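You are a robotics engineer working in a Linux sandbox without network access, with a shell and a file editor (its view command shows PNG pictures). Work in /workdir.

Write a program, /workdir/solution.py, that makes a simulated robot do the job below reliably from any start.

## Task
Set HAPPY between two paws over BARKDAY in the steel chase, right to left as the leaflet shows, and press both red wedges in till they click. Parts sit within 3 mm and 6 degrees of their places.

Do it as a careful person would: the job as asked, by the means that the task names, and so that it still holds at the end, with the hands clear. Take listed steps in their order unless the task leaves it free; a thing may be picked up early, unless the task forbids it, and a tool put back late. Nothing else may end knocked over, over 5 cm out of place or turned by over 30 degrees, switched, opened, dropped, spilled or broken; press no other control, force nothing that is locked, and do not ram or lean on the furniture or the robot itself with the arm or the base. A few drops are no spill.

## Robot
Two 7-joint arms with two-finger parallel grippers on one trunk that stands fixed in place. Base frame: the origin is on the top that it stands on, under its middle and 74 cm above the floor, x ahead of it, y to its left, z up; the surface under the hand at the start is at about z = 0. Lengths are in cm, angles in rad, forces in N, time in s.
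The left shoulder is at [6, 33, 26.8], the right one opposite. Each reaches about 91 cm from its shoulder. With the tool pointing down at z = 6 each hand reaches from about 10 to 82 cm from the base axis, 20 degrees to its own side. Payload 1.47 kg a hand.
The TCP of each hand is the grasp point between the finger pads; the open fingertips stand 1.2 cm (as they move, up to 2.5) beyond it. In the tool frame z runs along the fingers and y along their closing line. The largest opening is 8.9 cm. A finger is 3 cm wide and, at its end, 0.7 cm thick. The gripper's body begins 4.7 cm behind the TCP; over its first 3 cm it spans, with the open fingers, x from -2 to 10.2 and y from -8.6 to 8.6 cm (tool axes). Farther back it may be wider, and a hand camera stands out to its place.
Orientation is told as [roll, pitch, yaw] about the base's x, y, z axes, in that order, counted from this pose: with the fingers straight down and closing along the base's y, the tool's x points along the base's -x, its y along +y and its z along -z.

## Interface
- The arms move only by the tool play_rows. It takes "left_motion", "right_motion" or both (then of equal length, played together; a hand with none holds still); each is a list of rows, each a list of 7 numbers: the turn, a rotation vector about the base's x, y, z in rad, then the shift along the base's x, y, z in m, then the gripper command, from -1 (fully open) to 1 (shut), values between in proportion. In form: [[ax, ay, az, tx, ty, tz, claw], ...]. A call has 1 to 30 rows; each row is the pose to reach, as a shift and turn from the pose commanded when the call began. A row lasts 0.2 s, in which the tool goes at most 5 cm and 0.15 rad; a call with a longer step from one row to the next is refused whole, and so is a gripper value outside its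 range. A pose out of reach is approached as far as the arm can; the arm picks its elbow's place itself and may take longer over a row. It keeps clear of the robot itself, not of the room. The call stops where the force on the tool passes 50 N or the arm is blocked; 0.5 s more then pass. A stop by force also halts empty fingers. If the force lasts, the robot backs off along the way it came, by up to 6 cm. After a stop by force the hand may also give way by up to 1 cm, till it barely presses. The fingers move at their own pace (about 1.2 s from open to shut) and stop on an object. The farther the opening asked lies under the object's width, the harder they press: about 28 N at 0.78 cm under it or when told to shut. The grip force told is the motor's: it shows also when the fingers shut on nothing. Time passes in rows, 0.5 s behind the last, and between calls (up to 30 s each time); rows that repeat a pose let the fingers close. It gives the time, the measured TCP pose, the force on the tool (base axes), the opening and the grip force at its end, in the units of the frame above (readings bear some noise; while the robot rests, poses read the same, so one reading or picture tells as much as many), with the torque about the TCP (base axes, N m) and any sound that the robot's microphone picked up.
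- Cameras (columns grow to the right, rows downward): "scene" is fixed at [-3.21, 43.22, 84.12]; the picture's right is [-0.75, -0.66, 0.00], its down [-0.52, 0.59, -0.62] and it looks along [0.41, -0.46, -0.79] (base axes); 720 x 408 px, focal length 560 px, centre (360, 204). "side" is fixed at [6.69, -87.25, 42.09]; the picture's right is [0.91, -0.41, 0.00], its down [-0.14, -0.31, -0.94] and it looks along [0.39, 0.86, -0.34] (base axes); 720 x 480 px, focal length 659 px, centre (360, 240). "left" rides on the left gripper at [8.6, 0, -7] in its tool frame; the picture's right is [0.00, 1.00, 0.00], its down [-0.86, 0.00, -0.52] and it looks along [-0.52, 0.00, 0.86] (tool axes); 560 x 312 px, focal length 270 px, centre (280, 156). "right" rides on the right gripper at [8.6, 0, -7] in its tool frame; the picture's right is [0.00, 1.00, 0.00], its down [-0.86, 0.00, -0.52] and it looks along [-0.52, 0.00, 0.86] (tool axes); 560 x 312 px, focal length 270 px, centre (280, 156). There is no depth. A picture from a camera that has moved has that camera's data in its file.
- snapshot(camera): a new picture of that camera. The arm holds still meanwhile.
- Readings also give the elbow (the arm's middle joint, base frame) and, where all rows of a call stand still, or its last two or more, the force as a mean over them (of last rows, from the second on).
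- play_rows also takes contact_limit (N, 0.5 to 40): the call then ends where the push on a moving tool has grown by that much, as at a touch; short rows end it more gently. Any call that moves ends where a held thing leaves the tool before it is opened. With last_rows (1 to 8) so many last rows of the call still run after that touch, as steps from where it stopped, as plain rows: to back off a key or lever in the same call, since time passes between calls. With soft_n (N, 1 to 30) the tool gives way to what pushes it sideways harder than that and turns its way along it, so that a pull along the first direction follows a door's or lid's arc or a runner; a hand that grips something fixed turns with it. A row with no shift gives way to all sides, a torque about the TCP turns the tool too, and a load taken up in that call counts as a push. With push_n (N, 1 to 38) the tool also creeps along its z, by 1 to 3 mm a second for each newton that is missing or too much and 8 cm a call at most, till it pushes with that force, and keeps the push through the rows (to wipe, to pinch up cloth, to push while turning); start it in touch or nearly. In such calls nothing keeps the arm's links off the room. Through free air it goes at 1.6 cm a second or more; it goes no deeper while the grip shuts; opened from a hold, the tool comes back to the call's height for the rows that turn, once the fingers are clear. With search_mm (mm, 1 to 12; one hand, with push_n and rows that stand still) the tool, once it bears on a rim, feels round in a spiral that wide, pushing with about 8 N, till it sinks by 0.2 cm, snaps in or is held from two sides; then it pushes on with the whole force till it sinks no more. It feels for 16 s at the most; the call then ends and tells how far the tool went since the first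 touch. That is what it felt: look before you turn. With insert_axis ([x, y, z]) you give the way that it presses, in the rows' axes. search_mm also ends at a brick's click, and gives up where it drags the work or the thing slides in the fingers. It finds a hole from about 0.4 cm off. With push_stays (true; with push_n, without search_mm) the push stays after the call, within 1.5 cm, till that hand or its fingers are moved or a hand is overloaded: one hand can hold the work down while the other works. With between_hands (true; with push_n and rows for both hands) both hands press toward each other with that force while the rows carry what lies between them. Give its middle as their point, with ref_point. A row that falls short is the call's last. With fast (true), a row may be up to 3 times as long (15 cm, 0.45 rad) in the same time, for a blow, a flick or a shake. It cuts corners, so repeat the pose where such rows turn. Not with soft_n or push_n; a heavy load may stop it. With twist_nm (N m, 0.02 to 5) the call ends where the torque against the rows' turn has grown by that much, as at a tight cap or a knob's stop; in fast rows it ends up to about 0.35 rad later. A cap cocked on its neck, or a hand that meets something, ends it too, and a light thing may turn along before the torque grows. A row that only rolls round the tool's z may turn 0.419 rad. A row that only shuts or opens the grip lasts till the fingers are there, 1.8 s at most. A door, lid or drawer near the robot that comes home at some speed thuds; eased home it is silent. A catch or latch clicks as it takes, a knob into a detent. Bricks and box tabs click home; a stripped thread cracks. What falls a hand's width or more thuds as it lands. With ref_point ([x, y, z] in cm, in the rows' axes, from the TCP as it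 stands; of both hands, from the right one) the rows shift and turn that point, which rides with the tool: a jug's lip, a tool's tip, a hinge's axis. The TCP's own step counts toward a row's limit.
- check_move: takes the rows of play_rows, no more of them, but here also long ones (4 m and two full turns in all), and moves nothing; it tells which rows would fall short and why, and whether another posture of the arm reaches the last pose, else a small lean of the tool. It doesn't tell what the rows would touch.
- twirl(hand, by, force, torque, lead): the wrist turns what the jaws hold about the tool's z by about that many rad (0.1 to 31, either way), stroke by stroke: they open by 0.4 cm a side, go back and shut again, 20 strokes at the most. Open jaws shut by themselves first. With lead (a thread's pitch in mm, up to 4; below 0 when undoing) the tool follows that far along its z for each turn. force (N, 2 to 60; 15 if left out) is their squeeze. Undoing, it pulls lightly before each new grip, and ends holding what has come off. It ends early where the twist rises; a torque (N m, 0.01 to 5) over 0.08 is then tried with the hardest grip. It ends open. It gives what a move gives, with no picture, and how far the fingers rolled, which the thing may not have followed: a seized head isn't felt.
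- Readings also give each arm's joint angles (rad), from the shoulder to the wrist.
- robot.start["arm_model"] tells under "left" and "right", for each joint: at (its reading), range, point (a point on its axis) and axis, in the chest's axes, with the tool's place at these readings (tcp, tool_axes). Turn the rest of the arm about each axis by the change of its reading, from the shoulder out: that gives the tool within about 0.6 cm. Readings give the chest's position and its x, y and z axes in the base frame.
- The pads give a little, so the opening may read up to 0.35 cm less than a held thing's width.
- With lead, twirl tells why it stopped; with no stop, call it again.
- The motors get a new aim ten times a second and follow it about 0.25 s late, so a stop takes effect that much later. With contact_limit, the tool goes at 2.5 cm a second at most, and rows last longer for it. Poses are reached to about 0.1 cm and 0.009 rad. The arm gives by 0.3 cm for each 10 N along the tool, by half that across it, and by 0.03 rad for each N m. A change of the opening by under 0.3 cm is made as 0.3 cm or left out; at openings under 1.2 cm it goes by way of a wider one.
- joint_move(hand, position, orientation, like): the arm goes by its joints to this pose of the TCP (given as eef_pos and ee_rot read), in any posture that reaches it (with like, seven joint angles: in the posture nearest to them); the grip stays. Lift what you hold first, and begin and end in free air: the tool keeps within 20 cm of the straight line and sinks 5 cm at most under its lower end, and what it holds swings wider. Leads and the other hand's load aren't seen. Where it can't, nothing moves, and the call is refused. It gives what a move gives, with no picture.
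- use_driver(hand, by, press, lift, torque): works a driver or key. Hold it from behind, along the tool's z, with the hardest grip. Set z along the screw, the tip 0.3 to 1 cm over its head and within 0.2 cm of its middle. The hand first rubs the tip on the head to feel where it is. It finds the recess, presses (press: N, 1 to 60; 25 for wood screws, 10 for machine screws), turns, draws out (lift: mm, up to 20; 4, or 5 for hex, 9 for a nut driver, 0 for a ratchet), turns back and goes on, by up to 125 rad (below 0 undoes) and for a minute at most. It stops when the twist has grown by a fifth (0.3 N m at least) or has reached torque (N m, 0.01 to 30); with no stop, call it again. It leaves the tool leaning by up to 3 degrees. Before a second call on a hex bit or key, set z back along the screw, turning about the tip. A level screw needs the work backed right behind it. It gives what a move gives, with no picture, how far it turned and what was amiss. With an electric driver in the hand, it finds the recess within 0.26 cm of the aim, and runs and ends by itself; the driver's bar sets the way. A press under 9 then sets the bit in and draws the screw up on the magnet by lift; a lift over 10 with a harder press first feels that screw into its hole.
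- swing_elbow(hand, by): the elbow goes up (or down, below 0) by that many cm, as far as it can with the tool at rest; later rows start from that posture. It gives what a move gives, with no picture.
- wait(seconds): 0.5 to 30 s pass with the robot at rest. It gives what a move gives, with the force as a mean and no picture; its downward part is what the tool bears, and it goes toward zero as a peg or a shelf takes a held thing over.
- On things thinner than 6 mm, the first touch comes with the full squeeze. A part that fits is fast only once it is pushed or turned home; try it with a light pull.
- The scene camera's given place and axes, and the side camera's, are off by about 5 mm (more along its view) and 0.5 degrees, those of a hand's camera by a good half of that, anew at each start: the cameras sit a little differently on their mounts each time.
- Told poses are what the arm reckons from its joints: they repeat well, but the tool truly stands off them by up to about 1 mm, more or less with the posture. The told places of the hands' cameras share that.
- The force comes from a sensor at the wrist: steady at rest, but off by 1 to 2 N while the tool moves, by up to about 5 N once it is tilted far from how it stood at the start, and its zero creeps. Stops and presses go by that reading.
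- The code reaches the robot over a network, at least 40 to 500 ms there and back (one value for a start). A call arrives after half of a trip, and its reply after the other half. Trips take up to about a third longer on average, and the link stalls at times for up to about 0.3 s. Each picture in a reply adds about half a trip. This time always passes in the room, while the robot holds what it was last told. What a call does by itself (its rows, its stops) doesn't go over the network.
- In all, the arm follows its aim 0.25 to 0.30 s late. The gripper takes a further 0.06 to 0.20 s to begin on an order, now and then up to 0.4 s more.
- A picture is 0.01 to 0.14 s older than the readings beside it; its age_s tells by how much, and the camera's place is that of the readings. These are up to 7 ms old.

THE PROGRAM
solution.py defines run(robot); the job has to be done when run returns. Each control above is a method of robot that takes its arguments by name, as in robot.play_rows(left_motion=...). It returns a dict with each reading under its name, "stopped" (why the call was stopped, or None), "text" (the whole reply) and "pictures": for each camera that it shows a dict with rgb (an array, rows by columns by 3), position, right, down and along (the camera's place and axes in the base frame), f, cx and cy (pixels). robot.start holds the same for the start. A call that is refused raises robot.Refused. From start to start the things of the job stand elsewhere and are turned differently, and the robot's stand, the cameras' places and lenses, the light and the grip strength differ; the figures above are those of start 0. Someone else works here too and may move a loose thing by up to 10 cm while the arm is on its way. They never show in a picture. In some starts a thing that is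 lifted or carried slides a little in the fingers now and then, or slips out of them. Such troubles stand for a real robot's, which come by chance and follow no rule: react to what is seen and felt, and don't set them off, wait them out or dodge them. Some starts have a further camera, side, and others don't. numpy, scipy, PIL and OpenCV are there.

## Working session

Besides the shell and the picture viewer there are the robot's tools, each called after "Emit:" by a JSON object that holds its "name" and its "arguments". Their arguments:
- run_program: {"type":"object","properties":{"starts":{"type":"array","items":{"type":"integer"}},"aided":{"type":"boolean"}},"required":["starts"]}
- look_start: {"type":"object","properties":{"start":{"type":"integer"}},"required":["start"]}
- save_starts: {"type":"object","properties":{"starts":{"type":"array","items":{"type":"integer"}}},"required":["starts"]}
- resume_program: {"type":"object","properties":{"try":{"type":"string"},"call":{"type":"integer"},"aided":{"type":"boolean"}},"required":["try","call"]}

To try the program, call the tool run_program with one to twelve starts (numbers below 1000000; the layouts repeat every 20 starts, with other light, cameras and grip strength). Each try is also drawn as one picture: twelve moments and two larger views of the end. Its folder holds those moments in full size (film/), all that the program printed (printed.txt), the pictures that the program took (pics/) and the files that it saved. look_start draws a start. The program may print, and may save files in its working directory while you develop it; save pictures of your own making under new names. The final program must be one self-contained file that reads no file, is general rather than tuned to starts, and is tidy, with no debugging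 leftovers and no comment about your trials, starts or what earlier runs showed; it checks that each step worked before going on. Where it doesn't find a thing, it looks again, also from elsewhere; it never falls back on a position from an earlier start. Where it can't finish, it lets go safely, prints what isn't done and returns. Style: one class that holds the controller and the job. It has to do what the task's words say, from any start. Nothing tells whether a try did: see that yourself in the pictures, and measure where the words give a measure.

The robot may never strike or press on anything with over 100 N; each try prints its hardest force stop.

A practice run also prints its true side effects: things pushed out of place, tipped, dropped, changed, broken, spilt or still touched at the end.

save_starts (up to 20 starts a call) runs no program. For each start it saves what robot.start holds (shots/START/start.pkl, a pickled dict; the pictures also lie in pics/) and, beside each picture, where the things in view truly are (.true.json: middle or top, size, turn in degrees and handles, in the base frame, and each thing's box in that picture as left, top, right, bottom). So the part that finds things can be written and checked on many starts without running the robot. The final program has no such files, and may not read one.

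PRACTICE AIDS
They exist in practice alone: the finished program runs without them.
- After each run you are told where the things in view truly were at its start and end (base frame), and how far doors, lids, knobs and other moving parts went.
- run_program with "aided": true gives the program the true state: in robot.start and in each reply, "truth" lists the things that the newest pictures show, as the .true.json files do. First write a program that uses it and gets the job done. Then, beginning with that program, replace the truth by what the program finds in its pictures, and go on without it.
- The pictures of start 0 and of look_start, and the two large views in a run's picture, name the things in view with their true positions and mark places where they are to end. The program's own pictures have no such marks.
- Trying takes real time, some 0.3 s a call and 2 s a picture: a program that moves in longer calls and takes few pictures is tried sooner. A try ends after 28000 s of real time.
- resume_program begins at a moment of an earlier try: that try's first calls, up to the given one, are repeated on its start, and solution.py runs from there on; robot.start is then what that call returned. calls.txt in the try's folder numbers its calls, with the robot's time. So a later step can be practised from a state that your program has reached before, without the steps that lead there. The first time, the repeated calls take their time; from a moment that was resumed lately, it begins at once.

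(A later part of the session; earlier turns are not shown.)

View /workdir/tmp/m.png

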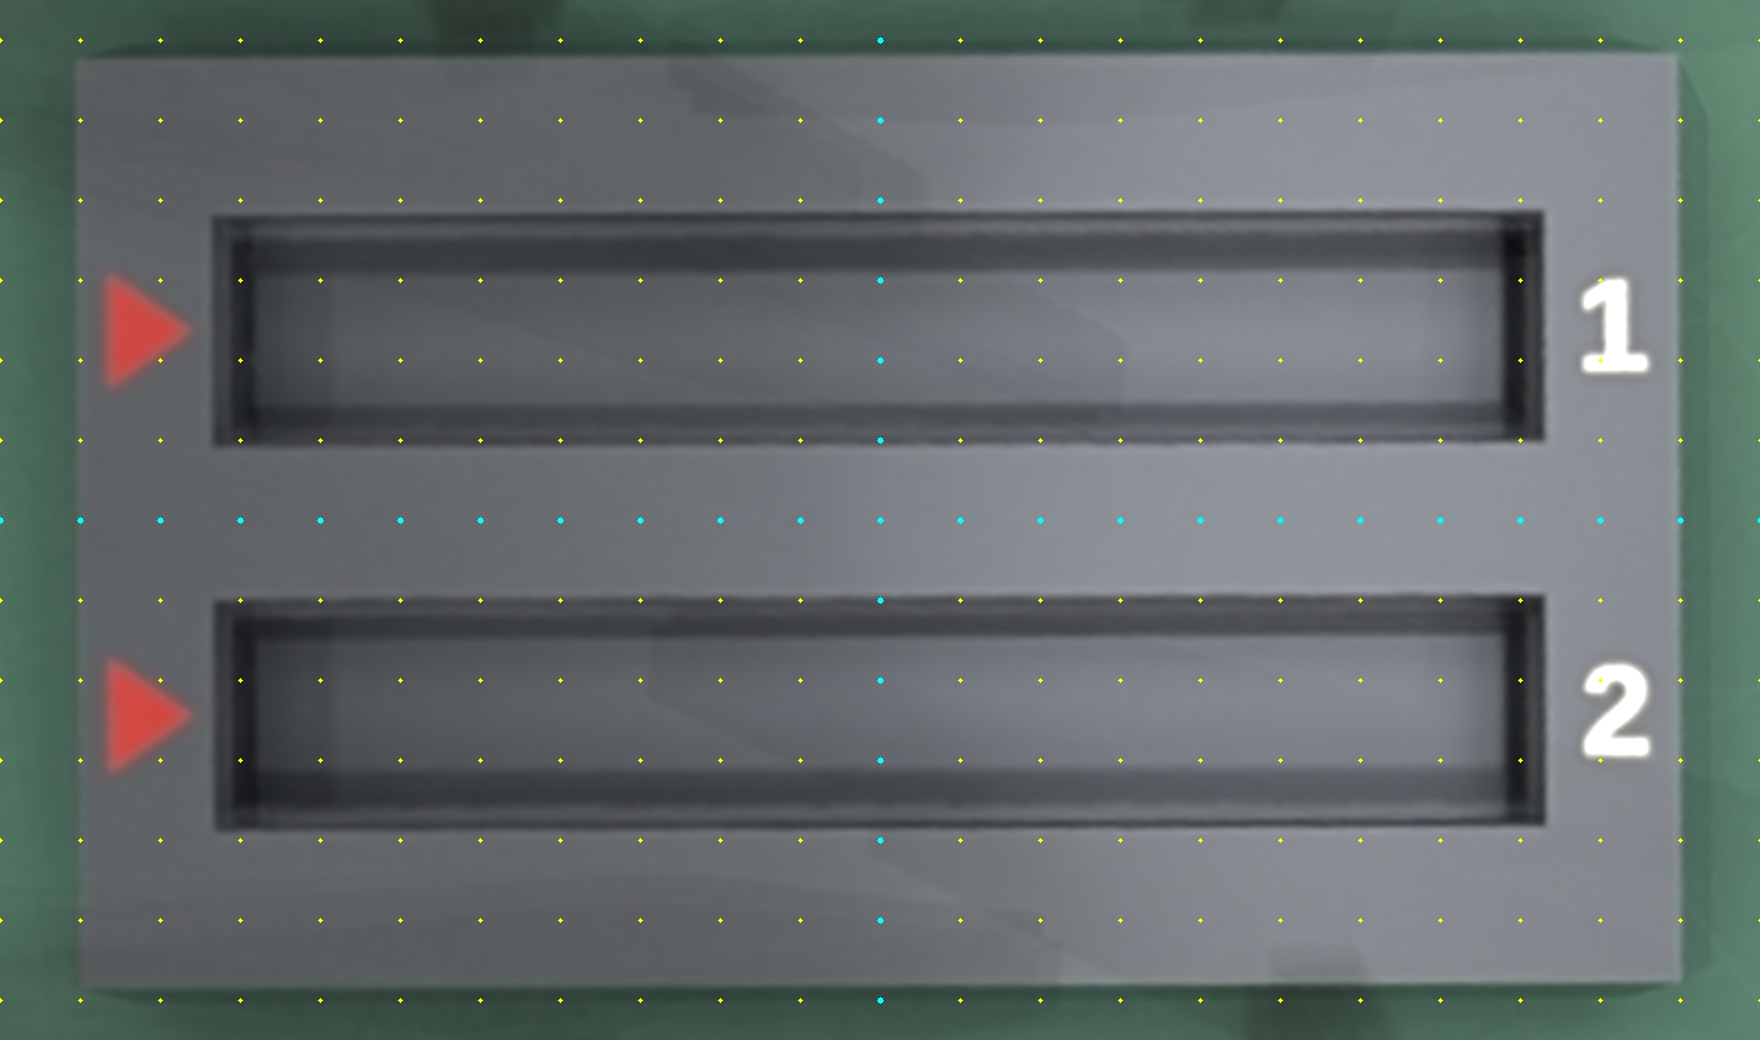

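```bash
cd /workdir; ls; ls dev runs; cat dev/base.py dev/kin.py dev/mot.py
```

```text
dev
pics
runs
shots
solution.py
start0
tmp
dev:
b1.py
b2.py
b3.py
base.py
ex1.py
ex2.py
ex3.py
ex4.py
ex5.py
ex6.py
kin.py
model.py
mont.py
mot.py
pk.py
truth.py
vis.py

runs:
002_start13
003_start0
004_start0
005_start0
006_start0
007_start0
008_start0
008_start1
008_start10
008_start15
008_start2
008_start9
import numpy as np, pickle, time
from scipy.spatial.transform import Rotation as Rot
from PIL import Image
R0=np.diag([-1.,1.,-1.])
def rot(rpy): return Rot.from_euler('xyz',rpy).as_matrix()
class B:
    def __init__(s,robot):
        s.r=robot; s.last=robot.start; s.n=0
        s.claw={'left':-1,'right':-1}
    def pose(s,h):
        return np.array(s.last[h+'_eef_pos'],float), rot(s.last[h+'_ee_rot'])
    def go(s,h,p=None,R=None,claw=None,step=3.5,astep=0.12,hold=1,**kw):
        p0,Ra=s.pose(h)
        p=p0 if p is None else np.array(p,float)
        R=Ra if R is None else R
        if claw is not None: s.claw[h]=claw
        d=p-p0; w=Rot.from_matrix(R@Ra.T).as_rotvec()
        n=int(max(1,np.ceil(np.linalg.norm(d)/step),np.ceil(np.linalg.norm(w)/astep)))
        assert n<=29
        rows=[[*(w*k/n),*(d*k/n/100),s.claw[h]] for k in range(1,n+1)]
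        rows+= [rows[-1]]*min(hold,30-n)
        s.last=s.r.play_rows(**{h+'_motion':[[float(x) for x in r] for r in rows]},**kw)
        return s.last
    def snap(s,h,name):
        o=s.r.snapshot(camera=h)
        pic=dict(o['pictures'][h])
        d={k:v for k,v in o.items() if k!='pictures'}
        d['pic']=pic; d['last']={k:v for k,v in s.last.items() if k!='pictures'}
        pickle.dump(d,open(f'{name}.pkl','wb'))
        Image.fromarray(pic['rgb']).save(f'{name}.png')
        return o
class Kin:
    def __init__(s,start,h):
        m=start['arm_model'][h]
        s.at=np.array(m['at']); s.rng=np.array(m['range']); s.pt=np.array(m['point'])+start['chest position']
        s.ax=np.array(m['axis']); s.ax/=np.linalg.norm(s.ax,axis=1)[:,None]
        s.tcp=np.array(m['tcp'])+start['chest position']; s.R=np.array(m['tool_axes']).T
    def fk(s,q):
        R=np.eye(3); t=np.zeros(3); P=[];A=[]
        for k in range(7):
            P.append(R@s.pt[k]+t); A.append(R@s.ax[k])
            Q=Rot.from_rotvec(s.ax[k]*(q[k]-s.at[k])).as_matrix()
            t=t+R@(s.pt[k]-Q@s.pt[k]); R=R@Q
        return R@s.tcp+t,R@s.R,np.array(P),np.array(A)
    def ik(s,p,R,q0=None):
        Rt=R@R0
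        if q0 is None:
            sh=s.pt[0]; az=np.arctan2(p[1]-sh[1],p[0]-sh[0])*s.ax[0][2]
            q0=np.array([az,0,0,2.,0,1.2,0.])
        q=np.array(q0,float)
        for it in range(100):
            pp,RR,P,A=s.fk(q)
            e=np.r_[(p-pp)/30,Rot.from_matrix(Rt@RR.T).as_rotvec(),-q[2]]
            J=np.vstack([np.cross(A,pp-P).T/30,A.T,np.eye(7)[2]])
            d=np.linalg.solve(J.T@J+1e-4*np.eye(7),J.T@e)
            q+=d*min(1,0.3/np.abs(d).max())
            if np.abs(e).max()<1e-5: break
        q[6]=(q[6]+np.pi)%(2*np.pi)-np.pi
        return q,np.abs(e).max()
np.set_printoptions(precision=2,suppress=True,linewidth=170)
def wrap(a): return (a+np.pi)%(2*np.pi)-np.pi
def rz(a): return rot([0,0,a])
class M:
    def __init__(s,robot):
        s.r=robot; s.o=robot.start; s.n=0
        s.aim={h:s.pose(h) for h in ('left','right')}
        s.claw={h:(1. if s.o[h+'_grasp_force']>10 else 1-2*s.o[h+'_opening']/8.9) for h in s.aim}
        s.base={'left':np.array([6,33.]),'right':np.array([6,-33.])}
    def pose(s,h): return np.array(s.o[h+'_eef_pos'],float), rot(s.o[h+'_ee_rot'])
    def show(s,h,tag):
        o=s.o; print(tag,'t',o['time'],o[h+'_eef_pos'],o[h+'_ee_rot'],'F',o[h+'_ft_force'],'T',o[h+'_torque'],'op',o[h+'_opening'],o[h+'_grasp_force'],[l for l in o['text'].split('\n') if not l.startswith(('left','right','chest','time'))])
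    def play(s,h,poses,**kw):
        while poses:
            part,poses=poses[:30],poses[30:]
            p0,Ra=s.aim[h]
            rows=[[*map(float,Rot.from_matrix(R@Ra.T).as_rotvec()),*map(float,(p-p0)/100),float(np.clip(s.claw[h],-1,1))] for p,R in part]
            s.o=s.r.play_rows(**{h+'_motion':rows},**kw)
            pm,Rm=s.pose(h); p,R=part[-1]
            if s.o['stopped']:
                d=p-p0; L=np.linalg.norm(d)
                if 'row\'s line' in s.o['stopped'] and L>1e-6: s.aim[h]=(p0+d*np.dot(pm-p0,d)/L**2,R)
                else: s.aim[h]=(pm,Rm); print('STOP',s.o['stopped'])
                return False
            s.aim[h]=(p,R)
        return True
    def sync(s,h,g=0.3):
        p,R=s.aim[h]; pm,Rm=s.pose(h)
        if np.linalg.norm(pm-p)>0.3: g=1
        s.aim[h]=(p+g*(pm-p),Rot.from_rotvec(g*Rot.from_matrix(Rm@R.T).as_rotvec()).as_matrix()@R)
    def line(s,h,p,R=None,step=2.5,hold=1,**kw):
        p0,Ra=s.aim[h]; R=Ra if R is None else R; p=np.array(p,float)
        w=Rot.from_matrix(R@Ra.T).as_rotvec()
        n=int(max(1,np.ceil(np.linalg.norm(p-p0)/step),np.ceil(np.linalg.norm(w)/0.12)))
        return s.play(h,[(p0+(p-p0)*k/n,Rot.from_rotvec(w*k/n).as_matrix()@Ra) for k in [*range(1,n+1)]+[n]*hold],**kw)
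    def grip(s,h,op):
        s.claw[h]=1-2*op/8.9; s.play(h,[s.aim[h]])
    def cyl(s,h,p,R):
        d=p[:2]-s.base[h]; az=np.arctan2(d[1],d[0]); yaw=np.arctan2(R[1,0]-R[0,1],R[0,0]+R[1,1])
        tilt=Rot.from_matrix(rz(-yaw)@R).as_rotvec()
        return np.r_[np.hypot(*d),az,p[2],(yaw-az)%(2*np.pi),tilt]
    def uncyl(s,h,c):
        return np.r_[s.base[h]+c[0]*np.array([np.cos(c[1]),np.sin(c[1])]),c[2]], rz(c[1]+c[3])@Rot.from_rotvec(c[4:]).as_matrix()
    def travel(s,h,p,R):
        a,b=s.cyl(h,*s.aim[h]),s.cyl(h,np.array(p,float),R); d=b-a
        L=np.linalg.norm([d[0],d[1]*max(a[0],b[0]),d[2]]); A=np.linalg.norm([d[1]+d[3],*d[4:]])
        n=int(max(2,np.ceil(L/3.0)+1,np.ceil(A/0.11)+1))
        v=np.minimum(1,np.minimum(np.arange(n)+1,n-np.arange(n))/2); u=np.cumsum(v)/v.sum()
        ok=s.play(h,[s.uncyl(h,a+d*k) for k in [*u,1]]); s.sync(h); return ok
    def joint(s,h,p,R,kin):
        q,e=kin.ik(np.array(p,float),R)
        s.o=s.r.joint_move(hand=h,position=[float(x) for x in p],orientation=Rot.from_matrix(R).as_euler('xyz').tolist(),like=q.tolist())
        s.aim[h]=(np.array(p,float),R)
    def snap(s,h,name,cam=None):
        cam=cam or h
        o=s.r.snapshot(camera=cam); s.n+=1
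        d={'pic':dict(o['pictures'][cam]),'truth':o.get('truth'),'hand':h,'last':{k:v for k,v in s.o.items() if k not in('pictures','arm_model','truth')}}
        pickle.dump(d,open(f'{s.n:03d}_{name}.pkl','wb')); return d
```

```bash
cd /workdir; cat dev/ex4.py dev/ex5.py dev/ex6.py; cat dev/vis.py dev/model.py
```

```text
def run(robot):
    m=M(robot); kin={h:Kin(robot.start,h) for h in m.aim}
    T=robot.start['truth']; ch=T[0]; P=T[1:]
    C=np.array([*ch['centre'][:2],0]); cy=np.radians(ch['yaw']+0.4); Rc=rz(cy)
    w2=dict(P[14]); y=P[13]; w2['yaw']=y['yaw']; w2['centre']=np.array(y['centre'])+rz(np.radians(y['yaw']))@[4.2,0,0]; P.append(w2)
    home={'left':([30,36,25],rz(-1.57)),'right':([30,-36,25],rz(1.57))}
    for h in home: m.joint(h,*home[h],kin[h]); m.show(h,'home')
    edge=[8.15,8.15]; last=None
    for i,t in enumerate(P):
        line=0 if i<7 or i==14 else 1; w=t['size'][0]; wedge=i>=14
        h='left' if t['centre'][1]>C[1] else 'right'
        if last and last!=h: m.travel(last,*home[last])
        last=h
        ty=np.radians(t['yaw']); off=1.5-w/2+0.15
        def bad(f):
            return min(min(c,2*np.pi-c) for c in (m.cyl(h,np.array(t['centre']),rz(ty+f))[3],m.cyl(h,C,rz(cy+f))[3]))
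        f=max((0,np.pi),key=bad) if i%3 else (0 if bad(0)>0.4 else np.pi)
        G=np.array([*t['centre'][:2],0])+rz(ty)@[-off,0,0]
        m.claw[h]=1-2*3.6/8.9
        m.travel(h,G+[0,0,10.5],rz(ty+f)); m.snap(h,f'hover{i}')
        m.line(h,G+[0,0,6.15],step=0.5,contact_limit=6); m.snap(h,f'around{i}')
        m.grip(h,0); m.show(h,f'grip{i}')
        m.line(h,G+[0,0,10.5],step=1.5); m.snap(h,f'lift{i}')
        yl=2.42 if line==0 else -2.42
        x=edge[line]-w/2-off-(0.03 if wedge else 0.45)
        m.travel(h,C+Rc@[x,yl,10.5],rz(cy+f)); m.snap(h,f'over{i}')
        m.line(h,C+Rc@[x,yl,7.2]); m.snap(h,f'low{i}')
        if wedge:
            for k in range(14):
                m.line(h,C+Rc@[x,yl,5.9-0.15*k],hold=2); m.show(h,'  w')
                if abs(m.o[h+'_ft_force'][2])>35: break
            m.snap(h,f'seat{i}')
            m.grip(h,3.4); m.show(h,'open')
        else:
            m.line(h,C+Rc@[x,yl,4.0],step=0.2,contact_limit=6); m.show(h,'down')
            p=m.aim[h][0]; m.line(h,p+[0,0,0.05])
            m.line(h,m.aim[h][0]+Rc@[1,0,0],step=0.1,contact_limit=4); m.show(h,'slide')
            q=Rc.T@(m.pose(h)[0]-C); print('   in chase',q,'front',q[0]+off+w/2,'expected',edge[line]); edge[line]=q[0]+off-w/2
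            m.snap(h,f'seat{i}')
            m.grip(h,3.4)
        m.line(h,m.aim[h][0]*[1,1,0]+[0,0,10.5]); d=m.snap(h,f'after{i}'); print(m.o[h+'_joint angles'])
    m.travel(h,C+Rc@[0,0,14],rz(cy+f)); m.snap(h,'final')
    m.travel(h,*home[h])
def run(robot):
    m=M(robot); kin={h:Kin(robot.start,h) for h in m.aim} if 'arm_model' in robot.start else None
    print(robot.start.keys())
    C=np.array([37.1,-5.5,0]); cy=np.radians(79.4); Rc=rz(cy); h='right'
    m.grip(h,0)
    for yl in (2.42,-2.42):
        x=-7.4
        m.travel(h,C+Rc@[x,yl,10.5],rz(cy+np.pi/2)); m.snap(h,'over')
        m.line(h,C+Rc@[x,yl,6.2])
        m.line(h,C+Rc@[x,yl,4.5],step=0.15,contact_limit=3); m.show(h,'touch'); m.snap(h,'touch')
        for k in range(12):
            m.line(h,m.aim[h][0]-[0,0,0.1],hold=2); m.show(h,'  w')
            if abs(m.o[h+'_ft_force'][2])>36: break
        print([k for k in m.o])
        m.line(h,C+Rc@[x,yl,10.5]); m.show(h,'up'); d=m.snap(h,'after'); print([t for t in d['truth'] if 'wedge' in t['name']])
def run(robot):
    m=M(robot); kin={h:Kin(robot.start,h) for h in m.aim}
    T=robot.start['truth']; ch=T[0]; P=T[1:]
    C=np.array([*ch['centre'][:2],0]); cy=np.radians(ch['yaw']); Rc=rz(cy)
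    home={'left':([26,36,30],rz(-1.57)),'right':([26,-36,30],rz(1.57))}
    for h in home:
        p,R=m.aim[h]; m.line(h,[p[0]-3,p[1],max(p[2],32)])
    for h in home: m.joint(h,*home[h],kin[h])
    rng=np.random.default_rng(int(abs(C[0]*100)))
    for h,sg in (('left',1),('right',-1)):
        m.claw[h]=-1
        m.travel(h,[24,24*sg,36],rz(-1.57*sg)@rot([0,0.25,0])); m.snap(h,f'survey')
        m.travel(h,[28,10*sg,38],rz(0.0 if sg*0 else 0.0)@rot([0,0.35,0])); m.snap(h,f'survey')
        Q=[t for t in P if (t['centre'][1]-C[1])*sg>0]
        ty=np.radians(Q[0]['yaw']); G=np.mean([t['centre'] for t in Q],0)*[1,1,0]
        m.claw[h]=1-2*3.6/8.9
        for k,(f,dx,z) in enumerate([(0,0,18),(np.pi,0,18),(0,-3,12),(0,4,12),(np.pi,3,12),(np.pi,-4,12),(-np.pi/2,0,15)]):
            p=G+rz(ty)@[dx,0,z]; R=rz(ty+f+rng.uniform(-.25,.25))
            c=m.cyl(h,p,R)
            if c[0]<22 or min(c[3],2*np.pi-c[3])<0.5: continue
            m.travel(h,p,R); m.snap(h,'tray')
        m.line(h,m.aim[h][0]*[1,1,0]+[0,0,20])
        for k,(f,dx,dy,z) in enumerate([(0,0,0,17),(0,-6,2.4,10.5),(0,5,-2.4,10.5),(np.pi/2,0,0,14),(np.pi,0,0,17),(np.pi,6,-2.4,10.5),(np.pi,-5,2.4,10.5),(-np.pi/2,0,0,14)]):
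            p=C+Rc@[dx,dy,z]; R=rz(cy+f+rng.uniform(-.15,.15))
            c=m.cyl(h,p,R)
            if c[0]<22 or min(c[3],2*np.pi-c[3])<0.4: continue
            m.travel(h,p,R); m.snap(h,'chase')
        m.line(h,m.aim[h][0]*[1,1,0]+[0,0,22])
        m.travel(h,*home[h]); m.joint(h,*home[h],kin[h])
import numpy as np, pickle, cv2
from PIL import Image
def load(f): return pickle.load(open(f,'rb'))
def camof(p):
    R=np.array([p['right'],p['down'],p['along']],float)
    U,_,V=np.linalg.svd(R); return np.array(p['position'],float),U@V,p['f'],p['cx'],p['cy']
def proj(cam,P):
    c,R,f,cx,cy=cam
    q=(P-c)@R.T
    return np.stack([f*q[...,0]/q[...,2]+cx-.5,f*q[...,1]/q[...,2]+cy-.5],-1)
def rect(p,pose,z,xr,yr,ppc,cam=None):
    cam=cam or camof(p)
    xs=np.arange(xr[0],xr[1],1/ppc)+.5/ppc; ys=np.arange(yr[1],yr[0],-1/ppc)-.5/ppc
    X,Y=np.meshgrid(xs,ys); c,s=np.cos(pose[2]),np.sin(pose[2])
    P=np.stack([pose[0]+c*X-s*Y,pose[1]+s*X+c*Y,np.full_like(X,z)],-1)
    uv=proj(cam,P).astype(np.float32)
    return cv2.remap(p['rgb'],uv[...,0],uv[...,1],cv2.INTER_CUBIC)
def grid(im,xr,yr,ppc):
    im=im.copy()
    for x in range(int(np.ceil(xr[0])),int(xr[1])+1):
        u=int((x-xr[0])*ppc)
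        for y in range(int(np.ceil(yr[0])),int(yr[1])+1):
            v=int((yr[1]-y)*ppc); cv2.circle(im,(u,v),2 if x and y else 3,(255,255,0) if x and y else (0,255,255),-1)
    return im
import numpy as np, pickle, cv2, glob
from scipy.spatial.transform import Rotation as Rot
from scipy.optimize import least_squares
from PIL import Image
from vis import *
np.set_printoptions(precision=3,suppress=True,linewidth=170)
TRAY={'left':['YOB*A','KEP|A'],'right':['DPWAH','*FRY|']}
def rz(a): return Rot.from_rotvec([0,0,a]).as_matrix()
def mounted(cam,m):
    c,R,f,cx,cy=cam
    return c+R.T@m[:3],Rot.from_rotvec(m[3:6]).as_matrix()@R,f*(1+(m[6] if len(m)>6 else 0)),cx,cy
def traypose(truth,h):
    cy=truth[0]['centre'][1]; Q=[t for t in truth[1:] if (t['centre'][1]>cy)==(h=='left')]
    yaw=np.radians(Q[0]['yaw']); P=np.array([t['centre'][:2] for t in Q]); L=P@rz(yaw)[:2,:2]
    mid=(L.max(0)+L.min(0))/2
    G=np.stack([np.round((L[:,0]-mid[0])/4.2)*4.2,np.sign(L[:,1]-mid[1])*3],1)
    A=G-G.mean(0); Bm=P-P.mean(0); yaw=np.arctan2((A[:,0]*Bm[:,1]-A[:,1]*Bm[:,0]).sum(),(A*Bm).sum())
    return np.r_[P.mean(0)-rz(yaw)[:2,:2]@G.mean(0),yaw]
def cells(h):
    return [(g,4.2*(k-2),3-6*r) for r,row in enumerate(TRAY[h]) for k,g in enumerate(row)]
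def sub(pose,x,y): return np.r_[pose[:2]+rz(pose[2])[:2,:2]@[x,y],pose[2]]
def sample(polys,step):
    P=[];N=[]
    for poly in polys:
        for a,b in zip(poly,np.roll(poly,-1,0)):
            L=np.linalg.norm(b-a); n=max(1,int(round(L/step)))
            for t in (np.arange(n)+.5)/n: P.append(a+t*(b-a)); N.append(np.array([(b-a)[1],-(b-a)[0]])/L)
    return np.array(P),np.array(N)
def fingers(d,cam):
    o=d['last']; h=d['hand']; R=Rot.from_euler('xyz',o[h+'_ee_rot']).as_matrix()@np.diag([-1,1,-1.]); p=np.array(o[h+'_eef_pos']); op=o[h+'_opening']
    mask=np.zeros((312,560),np.uint8); tip=2.5 if op<5 else 1.3
    for sg in (1,-1):
        B=np.array([[x,sg*(op/2+y),z] for x in (-1.7,1.7) for y,z in((-.15,tip+.15),(1.0,tip+.15),(-.15,-5),(3.2,-5))])
        cv2.fillConvexPoly(mask,cv2.convexHull(np.round(proj(cam,p+B@R.T)).astype(np.int32)),1)
    return mask
def measure(img,cam,P,N,reach,mask=None):
    T=np.cross(N,[0,0,1.]); u=proj(cam,P); t=proj(cam,P+.05*T)-u; t/=np.linalg.norm(t,axis=1)[:,None]
    n=np.stack([t[:,1],-t[:,0]],1); n*=np.sign(((proj(cam,P+.05*N)-u)*n).sum(1))[:,None]
    s=np.arange(-reach-1,reach+1.01,.5)
    prof=0
    for a in (-.7,0,.7):
        q=(u[:,None]+s[None,:,None]*n[:,None]+a*t[:,None]).astype(np.float32)
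        prof=prof+cv2.remap(img,q[...,0],q[...,1],cv2.INTER_CUBIC,borderMode=cv2.BORDER_REPLICATE)/3
    g=prof[:,2:]-prof[:,:-2]; k=g[:,1:-1].argmax(1)+1; i=np.arange(len(k))
    a,b,c=g[i,k-1],g[i,k],g[i,k+1]
    off=s[k+1]+.25*(a-c)/np.minimum(a-2*b+c,-1e-6)
    ok=(b>=a)&(b>=c)&(b>0)&(u[:,0]>4)&(u[:,0]<img.shape[1]-5)&(u[:,1]>4)&(u[:,1]<img.shape[0]-5)
    if mask is not None: ok&=mask[np.clip(u[:,1].astype(int),0,311),np.clip(u[:,0].astype(int),0,559)]==0
    return u+off[:,None]*n,n,np.where(ok,b,0)
def sessions(kind):
    S={}
    for r in sorted(glob.glob('/workdir/runs/008_start*')):
        for f in sorted(glob.glob(f'{r}/*{kind}.pkl')):
            d=load(f); S.setdefault((int(r.split('start')[1]),d['hand']),[]).append(d)
    return S
def outline(soft,ppc,half,eps=0.012):
    up=4; big=cv2.resize(soft,None,fx=up,fy=up,interpolation=cv2.INTER_CUBIC)
    cs,_=cv2.findContours((big>.5).astype(np.uint8),cv2.RETR_LIST,cv2.CHAIN_APPROX_NONE)
    out=[]
    for c in cs:
        if cv2.contourArea(c)<(0.2*ppc*up)**2: continue
        a=cv2.approxPolyDP(c,eps*ppc*up,True)[:,0].astype(float)
        a=np.stack([(a[:,0]+.5)/ppc/up-half[0],half[1]-(a[:,1]+.5)/ppc/up],1)
        if np.abs(a.mean(0)).max()<1.0: out.append(a)
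    return out
```

```bash
cd /workdir; cat dev/b2.py dev/b3.py dev/pk.py dev/truth.py; ls runs/008_start0 runs/006_start0 | head -80
```

```text
from model import *
from truth import things
import sys
S=sessions('tray'); ppc=60; half=(1.6,1.6); ZT=4.73; REL=.15
G=pickle.load(open('/workdir/tmp/G0.pkl','rb'))
for g in '*F':
    po=[p for p in G[g] if not (np.ptp(p,axis=0).min()>1.9 and len(p)<13)]; A=np.vstack(po); G[g]=[p-(A.max(0)+A.min(0))/2 for p in po]
def area(p): return .5*np.sum(p[:,0]*np.roll(p[:,1],-1)-p[:,1]*np.roll(p[:,0],-1))
def orient(po): return po if sum(area(p) for p in po)>0 else [p[::-1] for p in po]
def draw(po,ppc,h):
    n=int(2*h*ppc); im=np.zeros((n*4,n*4),np.uint8); cv2.fillPoly(im,[np.round((p*[1,-1]+h)*ppc*4-.5).astype(np.int32) for p in po],255)
    return cv2.resize(im,(n,n),interpolation=cv2.INTER_AREA).astype(np.float32)/255
tr0={k:traypose(sorted(things(k[0]),key=lambda t:'chase' not in t['name']),k[1]) for k in S}
X={k:np.r_[np.zeros(7),tr0[k],np.zeros(3*len(S[k]))] for k in S}
def cams(k,x): 
    out=[]
    for i,d in enumerate(S[k]):
        c=mounted(camof(d['pic']),x[:7]); out.append((c[0]+x[10+3*i:13+3*i],*c[1:]))
    return out
def solve(k,obs,sig):
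    def res(x):
        C=cams(k,x); Rt=rz(x[9]); t=np.r_[x[7:9],0]; r=[]
        for i,L,u,n,w in obs: r.append(w*((proj(C[i],L@Rt.T+t)-u)*n).sum(1)/sig)
        r=np.concatenate(r); r=r/(1+(r*sig/.6)**2)**.25
        return np.r_[r,x[:3]/.3,x[3:6]/.01,x[6]/FS,x[10:]/.03]
    X[k]=least_squares(res,X[k],x_scale='jac',max_nfev=15).x
FS=float(sys.argv[1])
for k in S:
    for d in S[k]: d['mask']=fingers(d,camof(d['pic'])); d['R']=cv2.GaussianBlur(d['pic']['rgb'][...,0].astype(np.float32),(0,0),.6)
    obs=[]
    for i,d in enumerate(S[k]):
        cam=camof(d['pic'])
        for g,x,y in cells(k[1]):
            if g=='|': continue
            pose=sub(tr0[k],x,y); u=proj(cam,np.r_[pose[:2],ZT])
            if not(25<u[0]<535 and 25<u[1]<190): continue
            p=rect(d['pic'],pose,ZT-.07,(-2,2),(-2,2),20)[...,0].astype(np.float32)
            sc=cv2.matchTemplate(p,1-draw(G[g],20,1.2),cv2.TM_CCOEFF_NORMED); j=np.unravel_index(sc.argmax(),sc.shape)
            if sc.max()<.6: continue
            q=sub(pose,(j[1]-16)/20,-(j[0]-16)/20); u=proj(cam,np.r_[q[:2],ZT-.07])
            obs.append((i,np.array([[x,y,ZT-.07]]*2),np.array([u,u]),np.eye(2),np.ones(2)))
    solve(k,obs,.7)
for it in range(4):
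    acc={g:[0,0] for g in G}
    for k in S:
        for reach in (2.5,1.5):
            obs=[]; x=X[k]; Rt=rz(x[9]); t=np.r_[x[7:9],0]
            for i,(d,cam) in enumerate(zip(S[k],cams(k,x))):
                LL=[];NN=[]
                for g,cx,cy in cells(k[1]):
                    if g=='|': continue
                    P,N=sample(orient(G[g]),.2); L=np.c_[P+[cx,cy],np.full(len(P),ZT)]; N=np.c_[N,np.zeros(len(N))]
                    L[:,2]-=REL*(((cam[0]-L@Rt.T-t)*(N@Rt.T)).sum(1)>0); LL.append(L); NN.append(N)
                L=np.vstack(LL); N=np.vstack(NN)
                u,n,w=measure(d['R'],cam,L@Rt.T+t,N@Rt.T,reach,d['mask']); ok=w>6
                obs.append((i,L[ok],u[ok],n[ok],np.ones(ok.sum())))
            solve(k,obs,.8)
        x=X[k]; C=cams(k,x); Rt=rz(x[9]); t=np.r_[x[7:9],0]
        r=np.concatenate([((proj(C[i],L@Rt.T+t)-u)*n).sum(1) for i,L,u,n,w in obs])
        if it==3: print(k,len(S[k]),'mount',x[:3],np.degrees(x[3:6]),round(x[6],4),'tray',x[7:10]-tr0[k],'view',x[10:].std().round(3),'res',np.median(r).round(2),np.median(abs(r)).round(2))
        for d,cam in zip(S[k],C):
            for g,cx,cy in cells(k[1]):
                if g=='|': continue
                pose=sub(x[7:10],cx,cy); P=np.r_[pose[:2],ZT]; u=proj(cam,P); v=cam[0]-P; D=np.linalg.norm(v)
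                if not(35<u[0]<525 and 35<u[1]<180) or v[2]/D<.88: continue
                p=rect(d['pic'],pose,ZT-REL/2,(-1.6,1.6),(-1.6,1.6),ppc,cam)[...,0].astype(np.float32)
                m=draw(G[g],ppc,1.6); ins=cv2.erode(m,np.ones((11,11)))>.99; out=(cv2.dilate(m,np.ones((13,13)))<.01); out[:30]=out[-30:]=0; out[:,:45]=out[:,-45:]=0
                lo,hi=np.median(p[ins]),np.median(p[out]); w=(v[2]/D)**24/D**2
                acc[g][0]=acc[g][0]+w*(hi-p)/(hi-lo); acc[g][1]+=w
    A={g:a/w for g,(a,w) in acc.items()}
    for g in G:
        near=cv2.dilate(draw(G[g],ppc,1.6),np.ones((7,7)))>.01
        po=outline((A[g]*near).astype(np.float32),ppc,half,.015); V=np.vstack(po); mid=(V.max(0)+V.min(0))/2
        G[g]=orient([p-(0 if it else mid) for p in po])
        if it==3: print(g,[len(p) for p in po],mid,V.max(0)-V.min(0))
pickle.dump((G,X,A),open('/workdir/tmp/G1.pkl','wb'))
L=[]
for g in G:
    im=cv2.cvtColor(cv2.resize(np.clip(230-200*A[g],0,255).astype(np.uint8),None,fx=2,fy=2),cv2.COLOR_GRAY2RGB)
    cv2.polylines(im,[np.round(p*[120,-120]+192).astype(np.int32) for p in G[g]],True,(255,0,0)); L.append(im)
L+=[L[0]*0]*2
Image.fromarray(np.vstack([np.hstack(L[i:i+5]) for i in (0,5,10)])).save('/workdir/tmp/m.png')
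from model import *
from truth import things
G,X,A=pickle.load(open('/workdir/tmp/G1.pkl','rb'))
for g in 'DP*ROB':
    print(g,[' '.join(f'{x},{y}' for x,y in np.round(cv2.approxPolyDP((p*100).astype(np.float32),2.2,True)[:,0]).astype(int)) for p in G[g]])
S=sessions('chase'); ppc=80; xr=(-11,11); yr=(-6.5,6.5)
# align every view to a running mean on the marks, then average
acc=0;W=0; ref=None; rows=[]
for k in S:
    ch=[t for t in things(k[0]) if 'chase' in t['name']][0]; pose=np.r_[ch['centre'][:2],np.radians(ch['yaw'])]
    for d in S[k]:
        cam=mounted(camof(d['pic']),X[k][:7])
        im=rect(d['pic'],pose,1.72,xr,yr,40,cam).astype(np.float32); r=im[...,0]; pts=[]
        for x,y in ((-9.2,2.4),(-9.2,-2.4),(9.1,2.4),(9.1,-2.4)):
            u,v=int((x+11)*40),int((6.5-y)*40); w=r[v-36:v+36,u-28:u+28]; lo,hi=np.percentile(w,30),np.percentile(w,96)
            m=(w-lo>.5*(hi-lo)); 
            if lo<5 or hi<lo*1.5 or hi-lo<35 or m[0].any() or m[-1].any() or m[:,0].any() or m[:,-1].any(): pts.append([np.nan]*2); continue
            yy,xx=np.nonzero(m); pts.append([(u-28+xx.mean()+.5)/40-11,6.5-(v-36+yy.mean()+.5)/40])
        pts=np.array(pts); rows.append((k,d,cam,pose,pts))
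full=np.array([r[4] for r in rows if np.isfinite(r[4]).all()]); print(len(rows),len(full)); M=full.mean(0); print(M,full.std(0))
pickle.dump((rows,M),open('/workdir/tmp/ch.pkl','wb'))
out=[]
for k,d,cam,pose,pts in rows:
    ok=np.isfinite(pts[:,0])
    if ok.sum()<4: continue
    a=M[ok]-M[ok].mean(0); b=pts[ok]-pts[ok].mean(0); th=np.arctan2((a[:,0]*b[:,1]-a[:,1]*b[:,0]).sum(),(a*b).sum()); t=pts[ok].mean(0)-rz(th)[:2,:2]@M[ok].mean(0)
    p2=sub(pose,*t)+[0,0,th]; out.append((k,d,cam,p2)); 
    acc=acc+rect(d['pic'],p2,1.72,xr,yr,ppc,cam).astype(np.float32); W+=1
    print(k,t,np.degrees(th).round(2),(np.linalg.norm(b)/np.linalg.norm(a)).round(4))
pickle.dump(out,open('/workdir/tmp/ch2.pkl','wb'))
im=np.clip(acc/W*1.5,0,255).astype(np.uint8); Image.fromarray(grid(im,xr,yr,ppc)).save('/workdir/tmp/m.png')
import sys,pickle,numpy as np
from PIL import Image
def mont(files,out,cols,scale):
    ims=[Image.fromarray(pickle.load(open(f,'rb'))['pic']['rgb'][::-1,::-1]) for f in files]
    ims=[i.resize((int(i.width*scale),int(i.height*scale)),Image.LANCZOS) for i in ims]
    w=max(i.width for i in ims); h=max(i.height for i in ims)
    M=Image.new('RGB',(w*cols,h*((len(ims)+cols-1)//cols)))
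    for k,i in enumerate(ims): M.paste(i,((k%cols)*w,(k//cols)*h))
    M.save(out)
if __name__=='__main__': mont(sys.argv[4:],sys.argv[1],int(sys.argv[2]),float(sys.argv[3]))
import json,glob,numpy as np
def things(i):
    th={}
    for f in sorted(glob.glob(f'/workdir/shots/{i}/pics/*.true.json')):
        for t in json.load(open(f))['things']: th[(t['name'],tuple(t['centre']))]=t
    return list(th.values())
runs/006_start0:
001_hover0.pkl
002_around0.pkl
003_lift0.pkl
004_over0.pkl
005_low0.pkl
006_seat0.pkl
007_after0.pkl
008_hover1.pkl
009_around1.pkl
010_lift1.pkl
011_over1.pkl
012_low1.pkl
013_seat1.pkl
014_after1.pkl
015_hover2.pkl
016_around2.pkl
017_lift2.pkl
018_over2.pkl
019_low2.pkl
020_seat2.pkl
021_after2.pkl
022_hover3.pkl
023_around3.pkl
024_lift3.pkl
025_over3.pkl
026_low3.pkl
027_seat3.pkl
028_after3.pkl
029_hover4.pkl
030_around4.pkl
031_lift4.pkl
032_over4.pkl
033_low4.pkl
034_seat4.pkl
035_after4.pkl
036_hover5.pkl
037_around5.pkl
038_lift5.pkl
039_over5.pkl
040_low5.pkl
041_seat5.pkl
042_after5.pkl
043_hover6.pkl
044_around6.pkl
045_lift6.pkl
046_over6.pkl
047_low6.pkl
048_seat6.pkl
049_after6.pkl
050_hover7.pkl
051_around7.pkl
052_lift7.pkl
053_over7.pkl
054_low7.pkl
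055_seat7.pkl
056_after7.pkl
057_hover8.pkl
058_around8.pkl
059_lift8.pkl
060_over8.pkl
061_low8.pkl
062_seat8.pkl
063_after8.pkl
064_hover9.pkl
065_around9.pkl
066_lift9.pkl
067_over9.pkl
068_low9.pkl
069_seat9.pkl
070_after9.pkl
071_hover10.pkl
072_around10.pkl
073_lift10.pkl
074_over10.pkl
075_low10.pkl
076_seat10.pkl
077_after10.pkl
078_hover11.pkl
079_around11.pkl
```

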